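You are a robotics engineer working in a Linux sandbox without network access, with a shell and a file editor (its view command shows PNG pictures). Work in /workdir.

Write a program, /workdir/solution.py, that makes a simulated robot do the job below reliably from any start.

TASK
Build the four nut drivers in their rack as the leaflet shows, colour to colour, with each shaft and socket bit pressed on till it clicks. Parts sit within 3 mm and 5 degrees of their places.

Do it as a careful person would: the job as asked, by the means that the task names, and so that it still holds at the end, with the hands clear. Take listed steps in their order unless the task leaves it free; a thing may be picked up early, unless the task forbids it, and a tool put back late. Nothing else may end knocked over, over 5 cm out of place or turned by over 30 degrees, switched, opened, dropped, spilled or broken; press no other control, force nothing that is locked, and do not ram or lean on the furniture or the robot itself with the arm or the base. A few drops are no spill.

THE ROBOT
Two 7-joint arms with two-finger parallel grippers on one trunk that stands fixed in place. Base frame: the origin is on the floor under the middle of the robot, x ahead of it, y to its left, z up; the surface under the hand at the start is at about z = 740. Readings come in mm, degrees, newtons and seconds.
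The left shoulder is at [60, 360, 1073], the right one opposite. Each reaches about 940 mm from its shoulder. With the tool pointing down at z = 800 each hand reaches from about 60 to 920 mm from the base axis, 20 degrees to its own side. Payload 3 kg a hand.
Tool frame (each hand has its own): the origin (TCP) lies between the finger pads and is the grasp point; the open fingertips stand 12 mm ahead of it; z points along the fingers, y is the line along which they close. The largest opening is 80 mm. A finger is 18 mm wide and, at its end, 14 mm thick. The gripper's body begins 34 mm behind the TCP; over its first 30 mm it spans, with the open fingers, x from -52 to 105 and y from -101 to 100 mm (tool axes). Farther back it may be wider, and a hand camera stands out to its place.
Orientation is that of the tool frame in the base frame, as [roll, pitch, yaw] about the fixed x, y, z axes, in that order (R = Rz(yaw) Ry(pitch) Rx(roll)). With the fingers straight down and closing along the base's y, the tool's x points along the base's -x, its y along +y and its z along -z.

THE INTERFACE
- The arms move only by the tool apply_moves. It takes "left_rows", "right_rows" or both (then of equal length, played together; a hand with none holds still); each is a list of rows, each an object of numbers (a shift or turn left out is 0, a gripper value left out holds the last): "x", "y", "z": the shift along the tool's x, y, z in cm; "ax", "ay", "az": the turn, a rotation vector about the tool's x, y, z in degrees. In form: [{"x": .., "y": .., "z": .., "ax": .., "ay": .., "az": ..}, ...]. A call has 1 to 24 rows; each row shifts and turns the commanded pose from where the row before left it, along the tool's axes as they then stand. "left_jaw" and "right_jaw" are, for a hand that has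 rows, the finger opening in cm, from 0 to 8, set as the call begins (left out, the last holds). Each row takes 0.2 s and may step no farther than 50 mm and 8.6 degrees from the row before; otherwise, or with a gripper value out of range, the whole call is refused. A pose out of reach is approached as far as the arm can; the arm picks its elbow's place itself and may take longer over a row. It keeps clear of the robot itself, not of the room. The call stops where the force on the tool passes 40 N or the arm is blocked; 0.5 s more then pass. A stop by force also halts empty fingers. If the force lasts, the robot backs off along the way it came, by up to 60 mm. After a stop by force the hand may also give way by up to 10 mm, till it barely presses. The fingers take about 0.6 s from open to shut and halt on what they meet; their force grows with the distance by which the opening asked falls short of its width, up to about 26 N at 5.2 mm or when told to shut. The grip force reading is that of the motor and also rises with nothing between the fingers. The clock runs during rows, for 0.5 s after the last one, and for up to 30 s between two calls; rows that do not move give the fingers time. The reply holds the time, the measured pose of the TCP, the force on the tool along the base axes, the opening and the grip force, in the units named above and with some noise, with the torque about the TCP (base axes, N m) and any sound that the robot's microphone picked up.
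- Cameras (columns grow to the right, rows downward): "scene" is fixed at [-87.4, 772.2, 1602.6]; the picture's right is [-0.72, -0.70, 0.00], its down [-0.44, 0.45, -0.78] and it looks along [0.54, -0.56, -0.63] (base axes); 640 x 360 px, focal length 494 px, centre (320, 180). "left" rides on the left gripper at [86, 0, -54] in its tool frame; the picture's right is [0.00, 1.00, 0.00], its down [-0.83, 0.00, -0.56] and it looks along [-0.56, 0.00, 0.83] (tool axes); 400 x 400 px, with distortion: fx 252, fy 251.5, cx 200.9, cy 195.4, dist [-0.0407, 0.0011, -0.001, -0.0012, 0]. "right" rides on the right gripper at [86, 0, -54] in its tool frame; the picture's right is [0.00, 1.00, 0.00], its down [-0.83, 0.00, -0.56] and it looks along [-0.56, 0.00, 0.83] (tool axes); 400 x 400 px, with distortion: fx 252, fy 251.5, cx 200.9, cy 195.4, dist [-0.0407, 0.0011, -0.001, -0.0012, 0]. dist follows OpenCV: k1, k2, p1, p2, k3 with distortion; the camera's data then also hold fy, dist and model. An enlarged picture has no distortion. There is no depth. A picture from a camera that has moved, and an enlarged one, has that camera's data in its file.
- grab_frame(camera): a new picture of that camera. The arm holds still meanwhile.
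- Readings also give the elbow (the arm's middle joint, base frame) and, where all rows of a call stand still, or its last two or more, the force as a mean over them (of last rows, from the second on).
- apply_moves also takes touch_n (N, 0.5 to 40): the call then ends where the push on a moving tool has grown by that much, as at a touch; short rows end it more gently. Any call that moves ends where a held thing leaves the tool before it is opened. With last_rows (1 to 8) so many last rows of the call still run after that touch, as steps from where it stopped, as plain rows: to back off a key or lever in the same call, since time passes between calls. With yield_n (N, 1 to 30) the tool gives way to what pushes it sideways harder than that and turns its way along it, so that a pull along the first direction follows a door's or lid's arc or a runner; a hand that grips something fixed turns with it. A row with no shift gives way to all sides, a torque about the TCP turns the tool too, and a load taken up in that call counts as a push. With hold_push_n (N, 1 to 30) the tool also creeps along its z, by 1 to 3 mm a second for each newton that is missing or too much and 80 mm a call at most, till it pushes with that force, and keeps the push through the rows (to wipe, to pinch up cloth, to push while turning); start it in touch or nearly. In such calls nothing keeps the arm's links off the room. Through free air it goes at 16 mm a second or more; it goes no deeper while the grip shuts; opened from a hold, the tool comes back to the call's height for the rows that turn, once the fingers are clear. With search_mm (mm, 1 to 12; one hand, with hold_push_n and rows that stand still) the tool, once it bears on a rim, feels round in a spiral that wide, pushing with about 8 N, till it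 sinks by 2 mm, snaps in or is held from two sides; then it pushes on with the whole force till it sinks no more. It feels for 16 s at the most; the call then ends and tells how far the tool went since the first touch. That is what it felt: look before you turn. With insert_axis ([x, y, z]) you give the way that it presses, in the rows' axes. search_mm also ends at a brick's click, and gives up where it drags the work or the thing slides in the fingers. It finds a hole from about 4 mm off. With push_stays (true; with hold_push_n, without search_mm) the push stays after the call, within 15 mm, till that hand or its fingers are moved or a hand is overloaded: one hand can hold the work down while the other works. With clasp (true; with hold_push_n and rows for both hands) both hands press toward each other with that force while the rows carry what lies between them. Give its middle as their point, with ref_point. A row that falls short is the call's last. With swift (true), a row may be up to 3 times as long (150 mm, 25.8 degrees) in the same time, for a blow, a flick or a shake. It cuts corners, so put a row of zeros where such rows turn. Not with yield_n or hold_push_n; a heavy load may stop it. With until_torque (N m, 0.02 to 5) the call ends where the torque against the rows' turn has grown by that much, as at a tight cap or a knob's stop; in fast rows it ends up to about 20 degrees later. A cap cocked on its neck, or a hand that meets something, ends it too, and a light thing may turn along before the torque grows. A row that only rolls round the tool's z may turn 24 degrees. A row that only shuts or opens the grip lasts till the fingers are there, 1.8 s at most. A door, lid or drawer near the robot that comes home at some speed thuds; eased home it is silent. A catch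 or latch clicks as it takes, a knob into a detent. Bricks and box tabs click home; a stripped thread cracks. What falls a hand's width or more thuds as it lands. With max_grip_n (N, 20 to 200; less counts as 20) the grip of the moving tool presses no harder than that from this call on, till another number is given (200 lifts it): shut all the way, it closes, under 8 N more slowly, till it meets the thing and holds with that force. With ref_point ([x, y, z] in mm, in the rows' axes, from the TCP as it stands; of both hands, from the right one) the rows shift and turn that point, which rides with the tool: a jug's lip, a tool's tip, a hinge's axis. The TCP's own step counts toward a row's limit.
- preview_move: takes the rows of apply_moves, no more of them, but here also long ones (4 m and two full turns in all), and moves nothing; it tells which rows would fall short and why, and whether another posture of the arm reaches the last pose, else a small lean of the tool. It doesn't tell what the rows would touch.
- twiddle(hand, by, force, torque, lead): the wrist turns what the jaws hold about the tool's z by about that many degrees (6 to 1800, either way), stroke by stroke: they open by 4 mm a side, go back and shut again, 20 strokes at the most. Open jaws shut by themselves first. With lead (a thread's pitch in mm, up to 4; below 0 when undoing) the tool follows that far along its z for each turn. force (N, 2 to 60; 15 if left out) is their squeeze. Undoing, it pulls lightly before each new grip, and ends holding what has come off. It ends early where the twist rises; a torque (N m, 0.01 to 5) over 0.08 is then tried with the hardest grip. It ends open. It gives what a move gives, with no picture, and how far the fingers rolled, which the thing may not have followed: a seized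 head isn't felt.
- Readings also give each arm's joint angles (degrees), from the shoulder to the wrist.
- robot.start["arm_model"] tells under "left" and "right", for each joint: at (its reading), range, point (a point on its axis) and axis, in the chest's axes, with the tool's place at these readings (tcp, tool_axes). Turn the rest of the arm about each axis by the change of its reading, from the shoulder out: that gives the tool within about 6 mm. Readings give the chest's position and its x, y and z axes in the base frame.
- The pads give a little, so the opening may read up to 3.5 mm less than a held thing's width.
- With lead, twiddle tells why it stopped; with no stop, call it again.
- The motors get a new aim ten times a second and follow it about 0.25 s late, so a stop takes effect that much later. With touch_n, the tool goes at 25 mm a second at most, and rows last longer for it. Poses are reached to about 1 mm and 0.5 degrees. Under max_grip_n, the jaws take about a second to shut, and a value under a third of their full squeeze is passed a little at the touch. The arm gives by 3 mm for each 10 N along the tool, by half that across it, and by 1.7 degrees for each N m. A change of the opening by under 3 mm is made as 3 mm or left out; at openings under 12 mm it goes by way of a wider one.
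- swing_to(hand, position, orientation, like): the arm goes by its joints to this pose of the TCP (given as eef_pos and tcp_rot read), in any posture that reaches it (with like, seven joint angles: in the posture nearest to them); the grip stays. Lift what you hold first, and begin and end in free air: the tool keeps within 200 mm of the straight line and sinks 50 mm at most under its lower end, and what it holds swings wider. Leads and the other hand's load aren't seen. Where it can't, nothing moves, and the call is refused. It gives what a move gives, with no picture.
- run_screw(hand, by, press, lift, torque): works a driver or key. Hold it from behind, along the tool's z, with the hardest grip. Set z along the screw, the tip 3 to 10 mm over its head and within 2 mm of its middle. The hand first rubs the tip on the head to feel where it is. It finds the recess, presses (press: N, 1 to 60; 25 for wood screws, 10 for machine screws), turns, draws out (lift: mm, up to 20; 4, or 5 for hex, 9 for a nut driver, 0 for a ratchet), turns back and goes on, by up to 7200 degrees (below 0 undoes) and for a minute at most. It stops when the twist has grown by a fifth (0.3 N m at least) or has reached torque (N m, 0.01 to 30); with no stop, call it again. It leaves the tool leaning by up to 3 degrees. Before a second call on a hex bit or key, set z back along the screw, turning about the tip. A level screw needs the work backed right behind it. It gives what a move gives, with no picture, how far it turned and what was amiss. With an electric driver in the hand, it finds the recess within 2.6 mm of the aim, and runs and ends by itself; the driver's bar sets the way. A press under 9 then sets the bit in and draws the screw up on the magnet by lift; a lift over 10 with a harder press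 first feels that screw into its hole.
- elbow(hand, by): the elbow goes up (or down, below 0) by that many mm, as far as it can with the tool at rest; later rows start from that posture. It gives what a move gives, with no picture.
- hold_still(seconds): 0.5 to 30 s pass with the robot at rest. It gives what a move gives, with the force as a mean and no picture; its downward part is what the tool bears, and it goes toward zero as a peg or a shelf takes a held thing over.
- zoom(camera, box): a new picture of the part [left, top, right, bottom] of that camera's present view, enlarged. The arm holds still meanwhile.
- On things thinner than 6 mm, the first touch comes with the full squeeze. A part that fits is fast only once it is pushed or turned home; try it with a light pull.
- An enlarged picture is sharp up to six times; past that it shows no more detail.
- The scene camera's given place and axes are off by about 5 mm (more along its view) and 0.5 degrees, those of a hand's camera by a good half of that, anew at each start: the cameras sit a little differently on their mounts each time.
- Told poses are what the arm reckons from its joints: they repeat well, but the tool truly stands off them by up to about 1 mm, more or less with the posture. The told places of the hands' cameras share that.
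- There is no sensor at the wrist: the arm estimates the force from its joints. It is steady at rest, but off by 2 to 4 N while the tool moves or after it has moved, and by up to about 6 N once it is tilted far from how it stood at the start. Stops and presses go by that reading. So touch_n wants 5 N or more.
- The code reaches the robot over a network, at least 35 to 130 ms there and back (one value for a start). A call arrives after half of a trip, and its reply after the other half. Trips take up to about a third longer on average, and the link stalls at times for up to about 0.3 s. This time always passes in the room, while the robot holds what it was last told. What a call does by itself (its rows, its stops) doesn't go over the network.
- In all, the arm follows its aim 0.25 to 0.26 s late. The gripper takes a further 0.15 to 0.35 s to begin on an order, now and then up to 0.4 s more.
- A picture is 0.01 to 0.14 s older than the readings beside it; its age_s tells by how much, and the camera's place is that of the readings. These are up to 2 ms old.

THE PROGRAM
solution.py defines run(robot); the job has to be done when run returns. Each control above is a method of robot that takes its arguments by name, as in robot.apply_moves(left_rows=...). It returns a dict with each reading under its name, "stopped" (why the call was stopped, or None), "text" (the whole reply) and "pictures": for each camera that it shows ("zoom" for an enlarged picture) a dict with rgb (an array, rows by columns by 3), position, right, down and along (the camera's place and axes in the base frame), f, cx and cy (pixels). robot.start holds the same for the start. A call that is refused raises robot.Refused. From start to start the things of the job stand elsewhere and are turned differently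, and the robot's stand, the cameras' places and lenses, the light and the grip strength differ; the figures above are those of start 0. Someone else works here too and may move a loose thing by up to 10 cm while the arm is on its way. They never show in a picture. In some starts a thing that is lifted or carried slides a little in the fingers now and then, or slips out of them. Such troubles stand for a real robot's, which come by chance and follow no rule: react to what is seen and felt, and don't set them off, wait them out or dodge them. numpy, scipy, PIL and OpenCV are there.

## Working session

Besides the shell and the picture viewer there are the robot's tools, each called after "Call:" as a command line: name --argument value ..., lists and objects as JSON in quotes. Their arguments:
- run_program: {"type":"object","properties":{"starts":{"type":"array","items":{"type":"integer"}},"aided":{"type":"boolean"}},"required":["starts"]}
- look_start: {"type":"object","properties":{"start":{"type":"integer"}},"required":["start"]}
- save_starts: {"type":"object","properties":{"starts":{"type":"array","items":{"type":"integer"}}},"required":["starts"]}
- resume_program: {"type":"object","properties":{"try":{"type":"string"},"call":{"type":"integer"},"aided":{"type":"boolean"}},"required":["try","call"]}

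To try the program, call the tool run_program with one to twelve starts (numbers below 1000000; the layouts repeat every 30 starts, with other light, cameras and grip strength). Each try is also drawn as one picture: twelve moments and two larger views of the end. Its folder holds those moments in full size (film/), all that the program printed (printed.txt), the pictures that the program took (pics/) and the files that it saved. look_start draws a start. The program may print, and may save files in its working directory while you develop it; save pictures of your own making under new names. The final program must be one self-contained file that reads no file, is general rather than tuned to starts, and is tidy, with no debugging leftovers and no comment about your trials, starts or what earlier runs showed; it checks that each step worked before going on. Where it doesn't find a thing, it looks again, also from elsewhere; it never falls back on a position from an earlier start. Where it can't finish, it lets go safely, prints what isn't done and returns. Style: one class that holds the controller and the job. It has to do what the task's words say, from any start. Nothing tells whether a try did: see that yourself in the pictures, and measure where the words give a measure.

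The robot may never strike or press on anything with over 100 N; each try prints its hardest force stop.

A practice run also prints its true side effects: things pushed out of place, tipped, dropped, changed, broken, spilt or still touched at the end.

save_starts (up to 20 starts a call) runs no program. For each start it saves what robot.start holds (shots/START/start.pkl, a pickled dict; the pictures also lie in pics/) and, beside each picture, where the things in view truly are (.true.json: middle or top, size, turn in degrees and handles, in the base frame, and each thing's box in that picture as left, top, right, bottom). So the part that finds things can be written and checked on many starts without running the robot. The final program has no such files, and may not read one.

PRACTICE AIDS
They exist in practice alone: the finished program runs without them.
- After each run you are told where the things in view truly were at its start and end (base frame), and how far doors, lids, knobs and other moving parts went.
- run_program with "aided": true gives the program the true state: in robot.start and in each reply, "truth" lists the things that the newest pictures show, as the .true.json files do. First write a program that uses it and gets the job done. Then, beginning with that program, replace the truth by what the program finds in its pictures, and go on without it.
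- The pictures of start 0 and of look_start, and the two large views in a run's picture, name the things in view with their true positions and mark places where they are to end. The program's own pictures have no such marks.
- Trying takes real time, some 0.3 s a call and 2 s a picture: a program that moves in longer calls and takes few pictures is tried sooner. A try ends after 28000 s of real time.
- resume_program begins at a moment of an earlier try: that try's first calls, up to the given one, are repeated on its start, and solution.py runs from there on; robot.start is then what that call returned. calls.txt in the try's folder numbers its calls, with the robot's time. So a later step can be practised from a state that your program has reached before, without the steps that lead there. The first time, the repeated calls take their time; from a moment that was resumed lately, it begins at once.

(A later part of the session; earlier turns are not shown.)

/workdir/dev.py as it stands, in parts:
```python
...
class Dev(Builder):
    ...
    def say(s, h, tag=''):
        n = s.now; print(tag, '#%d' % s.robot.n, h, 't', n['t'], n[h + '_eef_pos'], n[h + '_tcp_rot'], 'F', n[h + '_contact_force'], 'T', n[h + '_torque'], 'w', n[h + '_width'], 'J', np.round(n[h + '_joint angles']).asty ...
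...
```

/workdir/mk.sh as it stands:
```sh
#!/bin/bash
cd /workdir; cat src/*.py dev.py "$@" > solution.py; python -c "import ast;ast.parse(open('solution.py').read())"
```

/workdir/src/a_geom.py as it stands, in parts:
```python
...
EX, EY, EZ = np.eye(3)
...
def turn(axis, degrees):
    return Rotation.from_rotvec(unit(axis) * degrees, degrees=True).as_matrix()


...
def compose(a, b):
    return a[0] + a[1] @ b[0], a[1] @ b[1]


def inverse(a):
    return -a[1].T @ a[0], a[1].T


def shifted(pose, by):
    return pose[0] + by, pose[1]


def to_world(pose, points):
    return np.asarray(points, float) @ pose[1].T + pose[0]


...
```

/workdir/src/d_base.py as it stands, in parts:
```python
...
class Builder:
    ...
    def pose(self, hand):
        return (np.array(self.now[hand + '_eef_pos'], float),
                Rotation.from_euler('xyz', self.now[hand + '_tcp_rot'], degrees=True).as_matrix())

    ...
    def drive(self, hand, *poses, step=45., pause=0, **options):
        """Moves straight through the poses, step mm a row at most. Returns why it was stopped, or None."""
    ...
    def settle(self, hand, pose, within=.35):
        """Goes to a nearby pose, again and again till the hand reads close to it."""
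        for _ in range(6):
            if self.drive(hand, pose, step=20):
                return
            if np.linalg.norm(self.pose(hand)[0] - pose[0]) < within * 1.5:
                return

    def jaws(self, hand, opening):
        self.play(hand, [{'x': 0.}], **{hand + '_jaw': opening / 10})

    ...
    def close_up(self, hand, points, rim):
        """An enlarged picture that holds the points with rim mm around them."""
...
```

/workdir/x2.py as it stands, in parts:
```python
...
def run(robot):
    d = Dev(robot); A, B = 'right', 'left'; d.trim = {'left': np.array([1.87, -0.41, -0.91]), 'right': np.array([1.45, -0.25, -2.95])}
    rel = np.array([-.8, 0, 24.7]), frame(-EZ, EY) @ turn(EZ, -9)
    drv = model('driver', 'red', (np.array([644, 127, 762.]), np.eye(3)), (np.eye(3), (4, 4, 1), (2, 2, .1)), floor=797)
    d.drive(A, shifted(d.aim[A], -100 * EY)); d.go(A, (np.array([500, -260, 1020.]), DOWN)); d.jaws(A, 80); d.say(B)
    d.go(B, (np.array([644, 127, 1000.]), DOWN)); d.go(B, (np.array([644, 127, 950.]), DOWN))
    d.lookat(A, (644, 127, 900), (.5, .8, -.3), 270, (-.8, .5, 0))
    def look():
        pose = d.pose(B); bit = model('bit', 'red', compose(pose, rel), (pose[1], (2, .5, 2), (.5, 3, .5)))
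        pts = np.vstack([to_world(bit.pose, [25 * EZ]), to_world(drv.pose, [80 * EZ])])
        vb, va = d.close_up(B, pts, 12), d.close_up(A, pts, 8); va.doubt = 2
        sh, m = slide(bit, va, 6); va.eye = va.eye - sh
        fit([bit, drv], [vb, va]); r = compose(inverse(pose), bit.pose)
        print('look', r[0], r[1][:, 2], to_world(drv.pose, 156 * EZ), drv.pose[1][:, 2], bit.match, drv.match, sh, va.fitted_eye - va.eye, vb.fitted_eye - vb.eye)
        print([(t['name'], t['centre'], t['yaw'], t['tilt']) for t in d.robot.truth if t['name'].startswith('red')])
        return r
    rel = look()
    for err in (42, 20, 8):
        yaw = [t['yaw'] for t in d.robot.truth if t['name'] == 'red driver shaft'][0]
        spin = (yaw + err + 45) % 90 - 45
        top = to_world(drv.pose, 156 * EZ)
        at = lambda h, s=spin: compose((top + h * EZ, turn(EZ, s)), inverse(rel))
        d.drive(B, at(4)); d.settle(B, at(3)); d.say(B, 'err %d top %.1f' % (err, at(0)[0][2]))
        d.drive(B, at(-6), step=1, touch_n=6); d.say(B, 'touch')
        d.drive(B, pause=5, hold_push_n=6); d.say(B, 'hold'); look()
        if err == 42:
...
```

```bash
cd /workdir; grep -v view runs/016_start0/printed.txt | cut -c1-330 | head -52; python vt.py 16 6 0-11
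```

```text
go 32 #2 right t 114.6 [500.9, -260.3, 1019.6] [179.8, -0.1, 179.9] F [1.0, -0.5, -0.9] T [-0.03, 0.3, 0.01] w 30.1 J [-39 -20  50 140  19  54  -2]  
 #3 left t 116.0 [500.2, -10.6, 1002.4] [180.0, -0.2, 179.9] F [0.3, 1.2, 0.1] T [-0.13, -0.18, 0.15] w 11.4 J [ 24   9  17 118  -3  54  42]  
go 68 #4 left t 117.5 [644.3, 127.0, 1000.3] [180.0, 0.2, -180.0] F [0.4, -0.7, -0.5] T [-0.02, -0.02, 0.05] w 11.4 J [ 13  18   9 106  -4  57  24]  
go 65 #5 left t 118.5 [644.3, 126.5, 949.6] [180.0, 0.2, -180.0] F [0.3, 0.6, 0.7] T [-0.12, -0.04, 0.06] w 11.4 J [ 13  22   9 108  -4  50  25]  
go 11 #7 right t 125.7 [520.4, 5.1, 954.8] [-104.8, -9.6, -65.1] F [0.2, -0.3, -0.5] T [-0.18, 0.03, 0.1] w 80.1 J [  15   11   27  138 -153   48   61]  
look [ 0.02  0.01 25.12] [ 0.03 -0.   -1.  ] [644.88 126.77 917.27] [0. 0. 1.] [0.9783178415695012, 0.9747518005080901] [0.8356942628813797, 0.8233577943370893] [-1.28  0.81  0.02] [-1.07 -0.26 -0.05] [0.08 0.01 0.14]
[('red driver handle', [644.0, 127.0, 808.0], 15.0, 0), ('red driver shaft', [644.0, 127.0, 870.0], -102.0, 0), ('red socket bit', [643.0, 127.0, 938.0], -96.0, 0)]
err 42 top 942.4 #11 left t 128.3 [645.7, 127.6, 945.6] [-179.7, -1.7, -141.0] F [-0.6, 0.3, 0.0] T [-0.1, -0.25, 0.01] w 11.4 J [ 18  22   4 107   0  51  60]  
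touch #12 left t 130.8 [646.2, 127.4, 942.1] [179.8, -1.7, -141.0] F [-0.8, 0.4, 0.9] T [-0.06, -0.04, 0.07] w 11.4 J [ 18  23   4 107   0  51  60]  stopped in row 10 (left hand): the force on the tool changed by as much as was asked; the commanded pose now lies on the row's line, as far along as the tool got
hold #13 left t 132.4 [645.7, 127.3, 941.6] [-180.0, -1.6, -141.0] F [2.3, 0.9, 5.8] T [0.06, 0.19, -0.03] w 11.4 J [ 18  23   4 107   0  51  60]  
look [ 1.23 -0.   25.13] [ 0.03 -0.   -1.  ] [645.15 126.83 916.65] [0.01 0.   1.  ] [0.9358276211382173, 0.9218230241424256] [0.8367163078371924, 0.7838279986040668] [-0.51  0.18 -0.48] [-1.81 -1.95 -0.  ] [0.1  0.12 0.1 ]
[('red driver handle', [644.0, 126.0, 808.0], 15.0, 0), ('red driver shaft', [644.0, 126.0, 870.0], -102.0, 0), ('red socket bit', [645.0, 126.0, 929.0], -57.0, 1)]
turn #16 left t 134.2 [645.9, 127.5, 941.6] [179.9, -1.3, -131.0] F [0.9, -0.4, 6.5] T [0.0, 0.05, 0.21] w 11.4 J [ 19  23   2 108   0  50  70]  
turn #17 left t 135.7 [646.1, 127.0, 941.4] [-179.8, -1.6, -121.0] F [0.4, 0.5, 6.1] T [-0.07, 0.02, 0.06] w 11.4 J [ 20  22   1 108   2  50  79]  
turn #18 left t 137.3 [645.9, 127.0, 941.1] [-179.9, -1.5, -111.2] F [0.8, 1.4, 6.4] T [-0.16, 0.0, 0.01] w 11.4 J [ 22  22  -1 108   2  50  89]  
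turn #19 left t 138.8 [645.7, 126.9, 940.6] [180.0, -1.4, -101.3] F [0.3, 0.1, 6.5] T [-0.07, 0.02, 0.09] w 11.4 J [ 23  22  -2 108   3  49  98]  
turn #20 left t 140.4 [645.9, 127.0, 940.5] [-179.8, -1.5, -91.4] F [0.1, 1.7, 5.9] T [-0.25, -0.02, 0.05] w 11.4 J [ 25  22  -4 109   4  49 108]  
look [-0.21 -0.02 26.  ] [ 0.02 -0.   -1.  ] [645.95 126.62 916.59] [0.01 0.   1.  ] [0.9472973655965219, 0.8984004654006477] [0.8552298255377708, 0.8168669984225213] [ 0.41 -0.27  0.  ] [-0.56 -0.47 -0.82] [0.01 0.01 0.08]
[('red driver handle', [645.0, 126.0, 808.0], 15.0, 1), ('red driver shaft', [646.0, 126.0, 870.0], -101.0, 1), ('red socket bit', [646.0, 126.0, 928.0], -8.0, 1)]
up #23 left t 141.8 [645.5, 127.3, 951.6] [-180.0, -1.4, -90.9] F [1.0, 0.8, 0.3] T [-0.28, 0.03, 0.08] w 11.4 J [ 25  21  -4 108   4  50 108]  
look [-0.16  0.09 26.53] [ 0.01 -0.   -1.  ] [644.19 127.55 916.63] [0.   0.01 1.  ] [0.9864394574302333, 0.8883169112283444] [0.8274970733908009, 0.7979843199316915] [ 0.4  -0.25  0.01] [-0.21  0.21 -1.32] [ 0.08 -0.02  0.1 ]
[('red driver handle', [645.0, 126.0, 808.0], 15.0, 0), ('red driver shaft', [645.0, 126.0, 870.0], -101.0, 0), ('red socket bit', [646.0, 126.0, 939.0], -7.0, 1)]
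err 20 top 943.2 #32 left t 148.9 [643.7, 127.0, 946.2] [179.9, -1.0, -161.8] F [0.1, -0.3, 0.4] T [0.07, -0.11, 0.03] w 11.4 J [ 16  22   6 108  -2  51  41]  
touch #33 left t 151.4 [644.5, 127.5, 937.4] [-179.9, -0.9, -162.2] F [1.6, 0.2, 1.3] T [-0.06, -0.01, 0.11] w 11.4 J [ 16  23   6 108  -2  50  41]  
hold #34 left t 153.0 [644.8, 127.1, 935.6] [-179.8, -0.7, -162.2] F [0.1, -0.1, 6.6] T [-0.01, -0.1, 0.12] w 11.4 J [ 16  23   6 108  -2  50  41]  
look [-0.32 -0.11 26.34] [ 0.01 -0.   -1.  ] [644.78 127.02 916.94] [0.   0.01 1.  ] [0.9845729136233081, 0.9517789423434179] [0.19721097821741304, 0.07057239463611638] [-0.74  0.76  0.97] [-0.24 -0.22  0.03] [-0.05  0.14 -0.06]
[('red driver handle', [647.0, 126.0, 808.0], 15.0, 4), ('red driver shaft', [650.0, 126.0, 870.0], -101.0, 4), ('red socket bit', [644.0, 127.0, 923.0], -79.0, 1)]
up #37 left t 154.3 [644.0, 128.0, 946.7] [-179.9, -0.9, -162.2] F [0.6, 1.2, -0.7] T [-0.19, -0.05, 0.05] w 11.4 J [ 16  22   6 108  -2  51  41]  
look [ 1.63  0.36 25.08] [ 0.02 -0.   -1.  ] [645.18 126.88 917.  ] [0.01 0.   1.  ] [0.9016937788425488, 0.8092694833578848] [0.8593521241694142, 0.8186941863788832] [-0.73  0.7   0.99] [-2.91 -1.34  1.35] [ 0.23 -0.07 -0.12]
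[('red driver handle', [644.0, 126.0, 808.0], 15.0, 0), ('red driver shaft', [644.0, 126.0, 870.0], -101.0, 0), ('red socket bit', [643.0, 128.0, 934.0], -79.0, 1)]
err 8 top 942.0 #44 left t 158.6 [647.1, 127.0, 945.4] [-179.5, -1.3, -174.2] F [1.1, 0.1, 0.6] T [-0.11, -0.01, -0.02] w 11.4 J [ 14  23   8 107  -2  52  29]  
touch #45 left t 161.2 [647.5, 126.2, 941.6] [-179.6, -1.3, -174.2] F [0.4, 0.9, 2.3] T [-0.15, -0.09, 0.04] w 11.4 J [ 14  23   8 107  -3  51  29]  stopped in row 10 (left hand): the force on the tool changed by as much as was asked; the commanded pose now lies on the row's line, as far along as the tool got
hold #46 left t 162.7 [647.6, 126.3, 941.2] [-179.5, -1.2, -174.2] F [0.5, 1.2, 5.0] T [-0.23, -0.04, 0.03] w 11.4 J [ 14  23   8 107  -3  51  29]  
look [ 0.98  0.26 25.47] [ 0.03 -0.   -1.  ] [646.4  126.35 917.15] [0.01 0.   1.  ] [0.9823365938836882, 0.9243836248272074] [0.8389114356902885, 0.8222308044644819] [ 0.36 -0.36 -0.49] [-0.2  -1.42 -0.47] [-0.03  0.13  0.01]
[('red driver handle', [645.0, 126.0, 808.0], 15.0, 0), ('red driver shaft', [646.0, 126.0, 870.0], -101.0, 1), ('red socket bit', [646.0, 126.0, 929.0], -91.0, 1)]
up #49 left t 164.1 [647.3, 126.7, 951.6] [-179.6, -1.3, -174.2] F [0.1, -0.6, -1.1] T [0.04, -0.1, -0.16] w 11.4 J [ 14  22   8 106  -2  52  29]  
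look [ 0.75 -0.07 25.57] [ 0.03 -0.   -1.  ] [645.47 126.56 917.04] [0. 0. 1.] [0.9910066346561333, 0.9211600611754829] [0.8443009500932768, 0.8143441172852232] [ 0.37 -0.34 -0.48] [ 0.05 -1.4  -0.68] [-0.06  0.32  0.06]
[('red driver handle', [645.0, 126.0, 808.0], 15.0, 0), ('red driver shaft', [645.0, 126.0, 870.0], -101.0, 0), ('red socket bit', [646.0, 127.0, 939.0], -91.0, 1)]
t: 164.1
left_eef_pos: [647.3, 126.7, 951.6]
left_tcp_rot: [-179.6, -1.3, -174.2]
left_contact_force: [0.1, -0.6, -1.1]
left_torque: [0.04, -0.1, -0.16]
left_width: 11.4
left_gripper_force: 26.0
left_joint angles: [14.4, 22.4, 7.7, 106.4, -2.5, 52.4, 28.9]
left_elbow: [247.0, 301.2, 1333.9]
right_eef_pos: [520.4, 5.1, 955.0]
right_tcp_rot: [-104.8, -9.6, -65.1]
right_contact_force: [0.0, -0.4, -0.6]
right_torque: [-0.14, 0.01, 0.08]
right_width: 80.1
```

View /tmp/m.png

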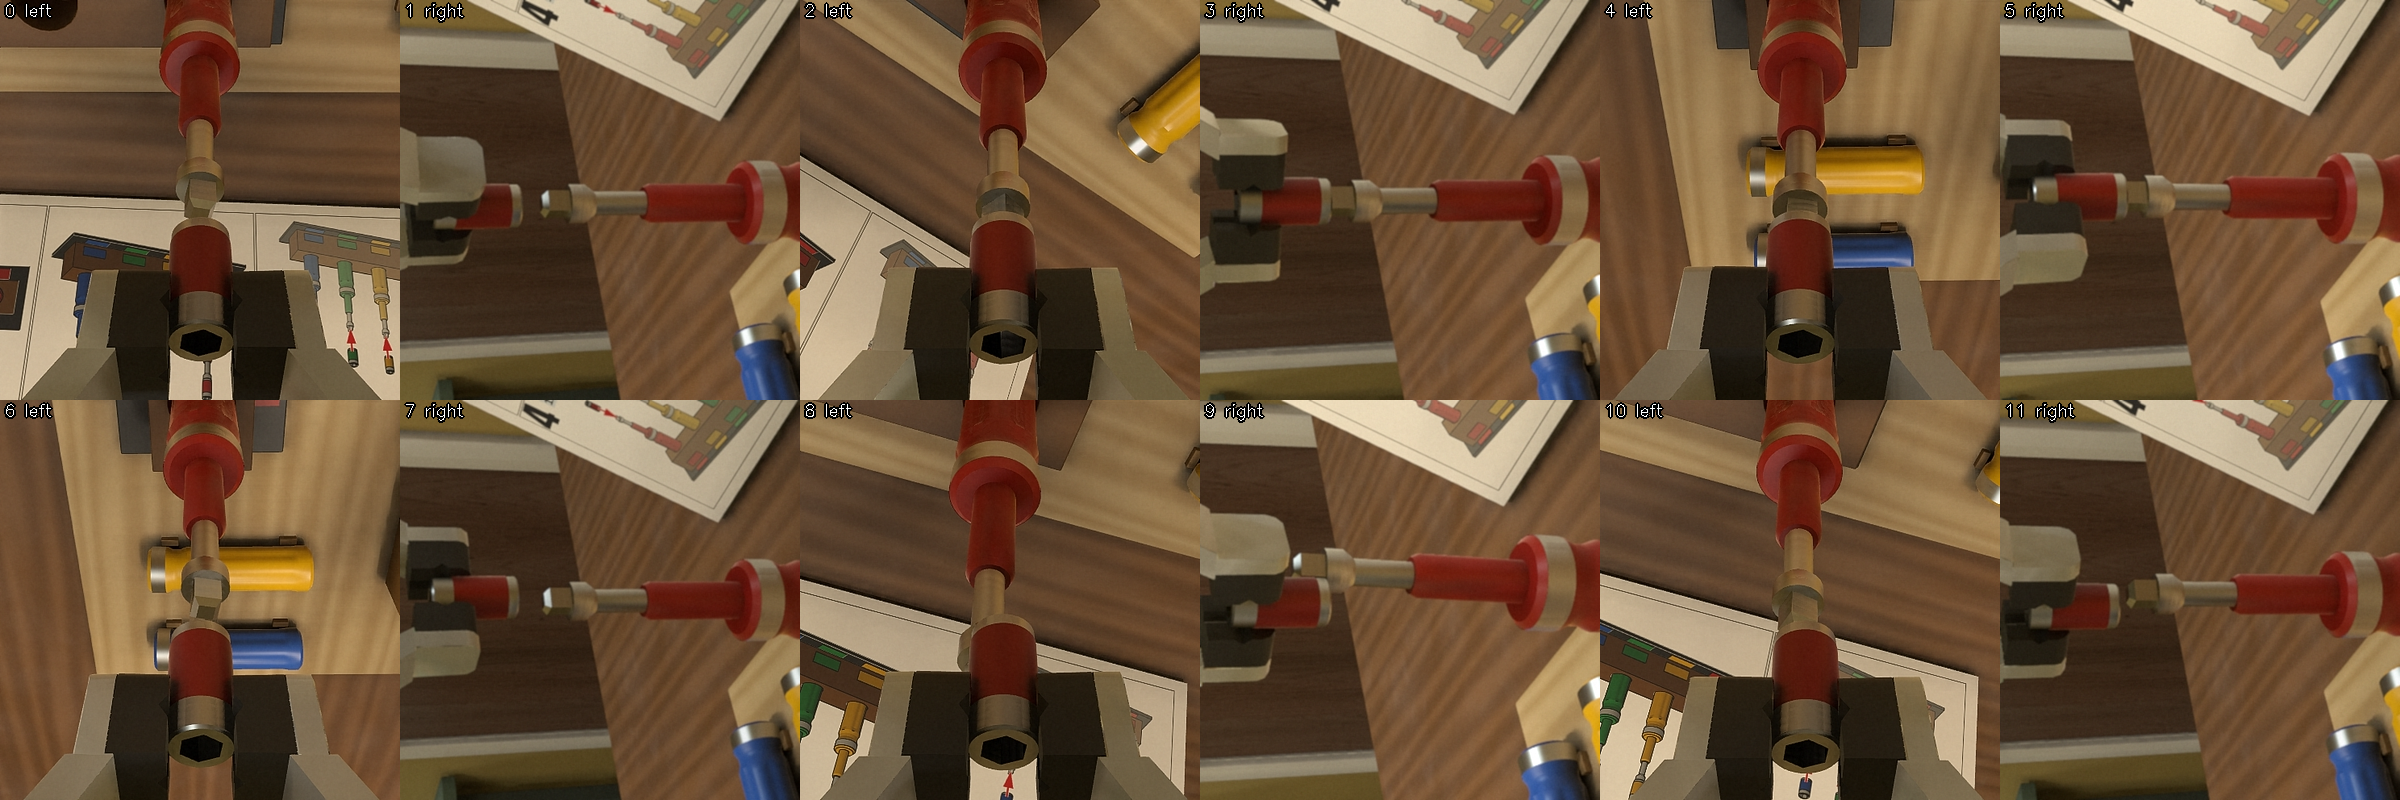

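```bash
cd /workdir; python - <<'E'
s=open('x2.py').read()
s=s[:s.index('    rel = look()\n')].replace("(pose[1], (2, .5, 2), (.5, 3, .5))","(pose[1], (1, .3, 1), (.3, .5, .3))").replace("(.5, .8, -.3), 270, (-.8, .5, 0)","(.4, .87, -.42), 280, (-.87, .4, 0)")
s+='''    rel0 = rel
    for spin, force, by, rate in ((-45, 6, 90, 4), (-30, 10, 90, 4), (-45, 14, 90, 4)):
        top = to_world(drv.pose, 156 * EZ)
        at = lambda h: compose((top + h * EZ, turn(EZ, spin)), inverse(rel))
        d.drive(B, at(5)); rel = rel0; rel = look(); top = to_world(drv.pose, 156 * EZ)
        d.settle(B, at(2)); d.say(B, 'top %.1f' % (at(0)[0][2]))
        d.drive(B, at(-4), step=1, touch_n=6); d.say(B, 'touch')
        d.drive(B, pause=5, hold_push_n=force); d.say(B, 'hold')
        for k in range(3):
            p, R = d.aim[B]
            d.drive(B, *[(p, turn(EZ, a) @ R) for a in np.arange(rate, by / 3 + 1, rate)], hold_push_n=force); d.say(B, 'turned')
        look()
        if d.sounds: break
        d.drive(B, shifted(d.aim[B], 14 * EZ), step=5); d.say(B, 'up')
    d.drive(B, pause=10, hold_push_n=25); d.say(B, 'press'); look(); print(d.now['text'][:600])
    d.drive(B, pause=1); d.say(B, 'rest')
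    d.jaws(B, 30); d.say(B, 'open'); d.drive(B, shifted(d.aim[B], 40 * EZ)); d.close_up(A, (644, 127, 900), 50); d.close_up(B, (644, 127, 900), 50)
'''
open('x2.py','w').write(s)
E
./mk.sh x2.py
```

```text
(no output)
```

Call:
resume_program --try "runs/013_start0" --call 97 --aided true

```text
start 0: the program ran to its end; ended at 181 s after 61 calls; force stops 0; side effects: none; picture: runs/017_start0/film.png
truly, at the start (base frame, mm): red driver handle middle [630.0, -245.0, 762.0], turned -90.0 degrees; yellow driver handle middle [630.0, 240.0, 762.0], turned -90.0 degrees; green driver handle middle [630.0, -180.0, 762.0], turned -90.0 degrees; blue driver handle middle [630.0, 305.0, 762.0], turned -90.0 degrees; red driver shaft middle [520.0, 190.0, 800.0], turned -90.0 degrees; red socket bit middle [504.0, -227.0, 755.0], turned 94.0 degrees; yellow driver shaft middle [520.0, 90.0, 800.0], turned -90.0 degrees; yellow socket bit middle [592.0, -312.0, 747.0], turned 107.0 degrees; green driver shaft middle [520.0, 240.0, 800.0], turned -90.0 degrees; green socket bit middle [695.0, -311.0, 748.0], turned 158.0 degrees; blue driver shaft middle [520.0, 140.0, 800.0], turned -90.0 degrees; blue socket bit middle [505.0, 42.0, 758.0], turned -104.0 degrees; driver board middle [600.0, 30.0, 762.0], turned -90.0 degrees; driver rack middle [645.0, 30.0, 772.0], turned -90.0 degrees; nut driver leaflet middle [902.0, 92.0, 873.0], turned -93.0 degrees
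truly, at the end (base frame, mm): red driver handle middle [645.0, 126.0, 808.0], turned 90.0 degrees; yellow driver handle middle [630.0, 240.0, 762.0], turned -90.0 degrees; green driver handle middle [630.0, -180.0, 762.0], turned -90.0 degrees; blue driver handle middle [630.0, 305.0, 762.0], turned -90.0 degrees; red driver shaft middle [645.0, 126.0, 870.0], turned 26.0 degrees; red socket bit middle [645.0, 126.0, 923.0], turned -53.0 degrees; yellow driver shaft middle [520.0, 90.0, 800.0], turned -90.0 degrees; green driver shaft middle [520.0, 240.0, 800.0], turned -90.0 degrees; blue driver shaft middle [520.0, 140.0, 800.0], turned -90.0 degrees; blue socket bit middle [505.0, 42.0, 758.0], turned -104.0 degrees; driver rack middle [645.0, 30.0, 772.0], turned -90.0 degrees; driver board middle [600.0, 30.0, 762.0], turned -90.0 degrees; nut driver leaflet middle [902.0, 92.0, 873.0], turned -93.0 degrees
, 938.5] [-180.0, 0.1, 144.3] F [0.4, 0.1, 12.0] T [-0.05, -0.01, 0.02] w 11.4 J [ 11  23  12 108  -6  50 -10]  
turned #49 left t 170.4 [647.4, 124.8, 935.0] [-179.9, 0.2, 172.2] F [0.4, 1.0, 11.9] T [-0.12, -0.12, -0.02] w 11.4 J [ 15  23   8 108  -4  49  17] snap 
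turned #50 left t 172.4 [647.7, 124.2, 934.8] [-179.9, 0.6, -160.1] F [0.1, 1.4, 13.4] T [0.04, 0.0, 0.06] w 11.4 J [ 19  23   3 108  -2  48  43] snap 
turned #51 left t 174.3 [647.2, 124.9, 934.9] [179.8, 0.6, -131.8] F [0.3, 0.1, 13.5] T [0.05, -0.02, -0.02] w 11.4 J [ 23  23  -1 108   0  49  70] snap 
   view 10 left
   view 11 right
look [ 0.69  0.09 25.91] [ 0. -0. -1.] [647.58 125.4  916.26] [ 0.02 -0.    1.  ] [0.9695840339709597, 0.958152536209328] [0.8383474880820436, 0.7649856202657842] [-0.36  0.37  0.46] [-0.9  -1.35  0.2 ] [0.16 0.09 0.09]
[('red driver handle', [645.0, 125.0, 808.0], 89.0, 1), ('red driver shaft', [646.0, 125.0, 870.0], 25.0, 1), ('red socket bit', [646.0, 124.0, 922.0], -52.0, 1)]
press #54 left t 177.1 [649.0, 124.4, 934.7] [-179.9, 0.7, -131.8] F [-1.1, -0.1, 25.2] T [0.05, 0.0, -0.03] w 11.4 J [ 23  24  -1 108   0  49  70] snap 
   view 12 left
   view 13 right
look [ 0.6   0.12 25.89] [ 0. -0. -1.] [649.86 125.12 915.94] [ 0.04 -0.    1.  ] [0.957930232408806, 0.9428873392276711] [0.8560049717003085, 0.7305509371518122] [-0.82  0.6   0.46] [-1.06 -0.89 -0.07] [0.17 0.04 0.06]
[('red driver handle', [646.0, 125.0, 808.0], 89.0, 2), ('red driver shaft', [647.0, 124.0, 870.0], 25.0, 2), ('red socket bit', [648.0, 124.0, 922.0], -52.0, 0)]
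t: 177.1
left_eef_pos: [649.0, 124.4, 934.7]
left_tcp_rot: [-179.9, 0.7, -131.8]
left_contact_force: [-1.1, -0.1, 25.2]
left_mean force: [-1.0, 0.56, 24.06]
left_torque: [0.05, 0.0, -0.03]
left_width: 11.4
left_gripper_force: 25.8
left_joint angles: [23.0, 23.5, -1.2, 107.5, -0.1, 48.7, 70.2]
left_elbow: [246.1, 283.1, 1330.1]
right_eef_pos: [534.3, -12.3, 977.1]
right_tcp_rot: [-110.1, -13.1, -56.4]
right_contact_force: [0.2, -0.8, -1.9]
right_mean force: [0.34, -0.75, -1.91]
right_torque: [0.03, -0.15, 0.11]
right_width: 80.1
right_gripper_force: 0.0
right_joint angles: [-32.2, 17.6, 68.5, 1
rest #57 left t 178.1 [649.0, 124.4, 934.7] [-179.9, 0.7, -131.8] F [-1.1, 0.0, 25.3] T [0.05, 0.01, -0.02] w 11.4 J [ 23  24  -1 108   0  49  70] snap 
open #58 left t 180.2 [649.1, 124.9, 935.0] [-180.0, 0.7, -131.8] F [1.1, -0.4, 0.7] T [-0.11, 0.06, -0.08] w 30.4 J [ 23  23  -1 108   0  49  70] snap 
   view 14 right
   view 15 left
```

```bash
cd /workdir; grep -v view runs/017_start0/printed.txt | cut -c1-250 | head -42
```

```text
go 32 #2 right t 114.6 [500.5, -260.2, 1020.0] [179.8, 0.0, 179.7] F [1.1, -0.4, -0.6] T [-0.03, 0.29, -0.01] w 30.1 J [-38 -20  50 140  19  54  -1]  
 #3 left t 116.0 [500.2, -10.6, 1002.5] [180.0, -0.2, 179.9] F [1.3, 0.7, 0.9] T [0.03, -0.12, 0.12] w 11.4 J [ 24   9  17 118  -3  54  42]  
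go 68 #4 left t 117.5 [644.3, 127.5, 1000.2] [-179.7, 0.1, -180.0] F [0.4, -0.3, -0.3] T [-0.04, -0.02, 0.06] w 11.4 J [ 13  18  10 106  -3  56  24]  
go 65 #5 left t 118.5 [644.3, 126.7, 950.8] [-179.9, 0.2, -180.0] F [0.0, 0.6, 0.9] T [-0.18, -0.1, 0.08] w 11.4 J [ 13  22   9 108  -4  50  24]  
go -1 #7 right t 124.7 [534.5, -11.8, 976.8] [-110.0, -13.1, -56.3] F [-0.2, -0.3, -1.2] T [0.07, 0.05, 0.05] w 80.1 J [ -32   18   68  136 -161   37   47]  
look [-0.27  0.09 25.49] [ 0. -0. -1.] [645.18 125.92 917.44] [0. 0. 1.] [0.9304715559534834, 0.974987495600455] [0.8139912719374814, 0.795738015737557] [-1.83  0.84  0.01] [-0.84 -0.6  -0.65] [ 0.   -0.15  0.24]
[('red driver handle', [644.0, 127.0, 808.0], 15.0, 0), ('red driver shaft', [644.0, 127.0, 870.0], -102.0, 0), ('red socket bit', [643.0, 128.0, 935.0], -132.0, 0)]
top 942.9 #12 left t 128.0 [644.9, 125.8, 945.3] [179.9, -0.4, 144.0] F [-0.2, 1.5, 0.8] T [-0.11, -0.2, 0.12] w 11.4 J [  9  23  14 108  -7  51 -10]  
touch #13 left t 130.2 [645.2, 125.6, 941.9] [179.9, -0.4, 144.0] F [0.3, 1.1, 2.9] T [-0.17, -0.06, 0.14] w 11.4 J [  9  23  14 108  -7  51  -9]  stopped in row 7 (left hand): the force on the tool changed by as much as was asked; the commanded pose
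hold #14 left t 131.8 [645.1, 125.9, 941.5] [179.8, -0.3, 144.0] F [-0.1, -0.6, 6.4] T [0.04, -0.04, 0.06] w 11.4 J [  9  23  14 108  -7  50  -9]  
turned #15 left t 133.7 [645.5, 125.7, 940.5] [180.0, 0.0, 171.8] F [0.0, 0.8, 5.7] T [-0.22, -0.09, 0.25] w 11.4 J [ 13  23  10 108  -5  50  17]  
turned #16 left t 135.7 [645.3, 125.2, 940.4] [-179.9, -0.1, -159.9] F [-0.1, 1.2, 5.3] T [-0.08, 0.04, 0.09] w 11.4 J [ 17  22   6 108  -3  50  44]  
turned #17 left t 137.7 [645.3, 125.5, 940.4] [-179.8, 0.1, -132.0] F [1.5, 0.1, 6.0] T [-0.01, 0.19, 0.07] w 11.4 J [ 21  22   1 108  -1  49  70]  
look [ 0.2   0.13 25.64] [ 0.01 -0.   -1.  ] [645.75 126.01 916.5 ] [0.01 0.   1.  ] [0.9485371974134573, 0.947636918614819] [0.8492504806888808, 0.7827911563588471] [-0.36  0.35  0.47] [-0.86 -1.19  0.22] [0.14 0.06 0.16]
[('red driver handle', [644.0, 125.0, 808.0], 49.0, 0), ('red driver shaft', [645.0, 125.0, 870.0], -57.0, 0), ('red socket bit', [645.0, 125.0, 928.0], -48.0, 0)]
up #20 left t 139.0 [644.7, 126.1, 951.4] [-179.9, 0.1, -132.1] F [-0.2, -0.2, 0.0] T [-0.07, -0.16, 0.03] w 11.4 J [ 21  21   1 108  -1  51  70]  
look [-0.09 -0.02 25.75] [ 0.  0. -1.] [645.7  124.98 916.77] [ 0. -0.  1.] [0.9277618909814976, 0.9884853213497463] [0.8160303035271337, 0.794337087101427] [-2.24  1.05  0.01] [-1.15 -0.01 -1.19] [ 0.17 -0.    0.17]
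[('red driver handle', [644.0, 125.0, 808.0], 49.0, 0), ('red driver shaft', [644.0, 125.0, 870.0], -57.0, 0), ('red socket bit', [645.0, 126.0, 934.0], -118.0, 0)]
top 942.5 #29 left t 146.3 [645.5, 125.2, 944.5] [179.9, -0.4, 159.3] F [0.8, 0.7, -0.2] T [-0.1, -0.04, -0.06] w 11.4 J [ 12  23  11 107  -6  51   5]  
touch #30 left t 148.3 [646.2, 124.7, 941.6] [179.9, -0.4, 159.3] F [0.0, -0.2, 1.3] T [-0.08, -0.14, 0.01] w 11.4 J [ 12  23  11 107  -6  51   5]  stopped in row 6 (left hand): the force on the tool changed by as much as was asked; the commanded pos
hold #31 left t 149.8 [646.7, 124.3, 941.2] [179.9, 0.0, 159.2] F [0.4, 0.0, 9.6] T [-0.1, -0.02, 0.03] w 11.4 J [ 12  23  11 108  -6  50   5]  
turned #32 left t 151.8 [646.7, 124.9, 941.4] [-179.9, 0.0, -173.0] F [-0.4, -0.2, 10.2] T [-0.04, -0.03, -0.05] w 11.4 J [ 16  23   7 108  -3  50  31]  
turned #33 left t 153.8 [646.5, 124.6, 941.2] [-179.8, 0.3, -145.1] F [0.6, 0.3, 8.2] T [0.11, 0.14, 0.09] w 11.4 J [ 20  22   2 108  -1  49  58]  
turned #34 left t 155.7 [646.3, 124.6, 938.9] [179.8, 0.3, -116.9] F [0.4, 2.0, 9.5] T [-0.22, -0.04, 0.11] w 11.4 J [ 24  23  -2 108   1  50  85]  
look [-0.07  0.01 26.17] [ 0.01  0.   -1.  ] [646.77 125.95 916.2 ] [0.02 0.01 1.  ] [0.9840714301671429, 0.848289692713927] [0.8339144645293728, 0.8103965730014032] [-0.37  0.36  0.44] [-1.04 -1.29 -0.03] [0.1  0.03 0.16]
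[('red driver handle', [645.0, 125.0, 808.0], 52.0, 1), ('red driver shaft', [646.0, 125.0, 870.0], -41.0, 1), ('red socket bit', [646.0, 124.0, 927.0], -33.0, 0)]
up #37 left t 157.1 [645.6, 125.0, 948.0] [179.6, 0.3, -116.8] F [0.7, 0.4, -0.3] T [-0.1, -0.06, 0.0] w 11.4 J [ 24  22  -2 107   1  51  85]  
look [-0.01  0.05 25.82] [ 0. -0. -1.] [646.11 124.9  916.8 ] [ 0. -0.  1.] [0.8926336922166108, 0.9918660064616164] [0.8215013319825388, 0.7925005407758244] [-1.81  0.85 -0.02] [-1.1  -0.82 -0.75] [ 0.1  -0.11  0.12]
[('red driver handle', [645.0, 126.0, 808.0], 52.0, 0), ('red driver shaft', [645.0, 126.0, 870.0], -41.0, 0), ('red socket bit', [646.0, 127.0, 935.0], -133.0, 0)]
top 942.6 #46 left t 164.9 [646.3, 124.2, 944.5] [-179.9, -0.2, 143.8] F [0.5, -0.6, 0.3] T [0.0, 0.02, 0.02] w 11.4 J [ 11  23  12 107  -6  51 -10]  
touch #47 left t 166.9 [646.4, 124.6, 941.5] [-179.9, -0.2, 144.3] F [0.8, 2.1, 2.6] T [-0.23, -0.04, 0.0] w 11.4 J [ 11  23  12 107  -6  50 -10]  stopped in row 6 (left hand): the force on the tool changed by as much as was asked; the commanded pose
hold #48 left t 168.4 [647.2, 124.7, 938.5] [-180.0, 0.1, 144.3] F [0.4, 0.1, 12.0] T [-0.05, -0.01, 0.02] w 11.4 J [ 11  23  12 108  -6  50 -10]  
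turned #49 left t 170.4 [647.4, 124.8, 935.0] [-179.9, 0.2, 172.2] F [0.4, 1.0, 11.9] T [-0.12, -0.12, -0.02] w 11.4 J [ 15  23   8 108  -4  49  17] snap 
turned #50 left t 172.4 [647.7, 124.2, 934.8] [-179.9, 0.6, -160.1] F [0.1, 1.4, 13.4] T [0.04, 0.0, 0.06] w 11.4 J [ 19  23   3 108  -2  48  43] snap 
turned #51 left t 174.3 [647.2, 124.9, 934.9] [179.8, 0.6, -131.8] F [0.3, 0.1, 13.5] T [0.05, -0.02, -0.02] w 11.4 J [ 23  23  -1 108   0  49  70] snap 
look [ 0.69  0.09 25.91] [ 0. -0. -1.] [647.58 125.4  916.26] [ 0.02 -0.    1.  ] [0.9695840339709597, 0.958152536209328] [0.8383474880820436, 0.7649856202657842] [-0.36  0.37  0.46] [-0.9  -1.35  0.2 ] [0.16 0.09 0.09]
[('red driver handle', [645.0, 125.0, 808.0], 89.0, 1), ('red driver shaft', [646.0, 125.0, 870.0], 25.0, 1), ('red socket bit', [646.0, 124.0, 922.0], -52.0, 1)]
press #54 left t 177.1 [649.0, 124.4, 934.7] [-179.9, 0.7, -131.8] F [-1.1, -0.1, 25.2] T [0.05, 0.0, -0.03] w 11.4 J [ 23  24  -1 108   0  49  70] snap 
look [ 0.6   0.12 25.89] [ 0. -0. -1.] [649.86 125.12 915.94] [ 0.04 -0.    1.  ] [0.957930232408806, 0.9428873392276711] [0.8560049717003085, 0.7305509371518122] [-0.82  0.6   0.46] [-1.06 -0.89 -0.07] [0.17 0.04 0.06]
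[('red driver handle', [646.0, 125.0, 808.0], 89.0, 2), ('red driver shaft', [647.0, 124.0, 870.0], 25.0, 2), ('red socket bit', [648.0, 124.0, 922.0], -52.0, 0)]
t: 177.1
left_eef_pos: [649.0, 124.4, 934.7]
```

```bash
cd /workdir; ls; cat mk.sh; cat src/a_geom.py
```

```text
cal.py
colstat.py
dev.py
grid.py
kin.py
lib0.py
lib1.py
meas.py
mk.sh
mont.py
old
pics
runs
shots
solution.py
src
start0
t1.py
t2.py
t3.py
truth.py
vt.py
x1.py
x2.py
x3.py
#!/bin/bash
cd /workdir; cat src/*.py dev.py "$@" > solution.py; python -c "import ast;ast.parse(open('solution.py').read())"
"""Builds the four nut drivers in their rack: handles, then shafts, then socket bits.

Lengths are in mm, angles in degrees, forces in N. A pose is a pair (position, rotation matrix).
A part's own z runs from the end that goes in first (butt, round pin, square hole) to its top.
"""
import itertools
from types import SimpleNamespace

import cv2
import numpy as np
from scipy.spatial.transform import Rotation

EX, EY, EZ = np.eye(3)
SIDE = {'left': 1, 'right': -1}
OTHER = {'left': 'right', 'right': 'left'}
COLOURS = ('red', 'yellow', 'green', 'blue')
BIT_RADIUS = {'red': 6.1, 'yellow': 6.85, 'green': 7.65, 'blue': 9.1}
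HOLE_Y = {'red': 96, 'yellow': 32, 'green': -32, 'blue': -96}
HOLE_RADIUS, HOLE_FLOOR, RACK_TOP = 13.8, 13, 46


# ---------------------------------------------------------------- geometry

def unit(v):
    v = np.asarray(v, float)
    return v / np.maximum(np.linalg.norm(v, axis=-1, keepdims=True), 1e-12)


def turn(axis, degrees):
    return Rotation.from_rotvec(unit(axis) * degrees, degrees=True).as_matrix()


def rotvec(R):
    return Rotation.from_matrix(R).as_rotvec(degrees=True)


def frame(z, y):
    """The rotation with the given z axis and a y axis as near to y as can be."""
    z = unit(z)
    x = np.cross(y, z)
    x = unit(x if np.linalg.norm(x) > 1e-6 else np.cross(np.roll(y, 1), z))
    return np.column_stack([x, np.cross(z, x), z])


def compose(a, b):
    return a[0] + a[1] @ b[0], a[1] @ b[1]


def inverse(a):
    return -a[1].T @ a[0], a[1].T


def shifted(pose, by):
    return pose[0] + by, pose[1]


def to_world(pose, points):
    return np.asarray(points, float) @ pose[1].T + pose[0]


def to_local(pose, points):
    return (np.asarray(points, float) - pose[0]) @ pose[1]


def circle(n):
    a = np.arange(n) * 2 * np.pi / n
    return np.column_stack([np.cos(a), np.sin(a), np.zeros(n)])


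DOWN = frame(-EZ, EY)


def profile(kind, colour):
    """A part's outline as rows of (height, radius, whether the stretch up to the next row is coloured)."""
    r = BIT_RADIUS[colour]
    handle = [(0, 0, 1), (.02, 11, 1), (2, 13, 1), (69, 13, 1), (74, 11.4, 1), (78, 11.4, 1), (82, 13, 0),
              (90, 13, 1), (91.98, 10.8, 1), (92, 0, 0)]
    shaft = [(0, 0, 0), (.02, 2, 0), (1.5, 3.5, 0), (32, 3.5, 1), (32.02, 5.9, 1), (62, 5.9, 1), (64, 3.8, 0),
             (80, 3.8, 0), (82.5, 5.8, 0), (88, 5.8, 0), (88.02, 3.7, 0), (94, 3.7, 0), (95.98, 2.2, 0), (96, 0, 0)]
    bit = [(0, 0, 0), (.02, r - .7, 0), (.7, r, 0), (3, r, 1), (19, r, 0), (24.3, r, 0), (24.98, r - .7, 0), (25, 0, 0)]
    driver = handle[:-1] + [(s + 60, q, c) for s, q, c in shaft[4:]]
    return np.array({'handle': handle, 'shaft': shaft, 'bit': bit, 'driver': driver}[kind], float)


def gripper_boxes(width):
    """The hand as boxes (low corner, high corner) in the tool frame; the first two are the finger tips."""
    w = width / 2
    finger = [((-9, w, -5), (9, w + 14, 12)), ((-10, w + 7, -16), (10, w + 21, -5)), ((-10.5, w + 7, -34), (10.5, w + 27, -16))]
    boxes = [b for lo, hi in finger for b in ((lo, hi), ((lo[0], -hi[1], lo[2]), (hi[0], -lo[1], hi[2])))]
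    return np.array(boxes + [((-20, -101, -60), (20, 101, -34)), ((-31, -101, -108), (31, 101, -60)),
                             ((-52, -16, -83), (-20, 16, -47)), ((74, -14, -84), (108, 14, -52)),
                             ((30, -14, -100), (84, 14, -72)), ((-43, -88, -148), (43, 43, -108)),
                             ((-43, -43, -260), (43, 43, -148))], float)
```

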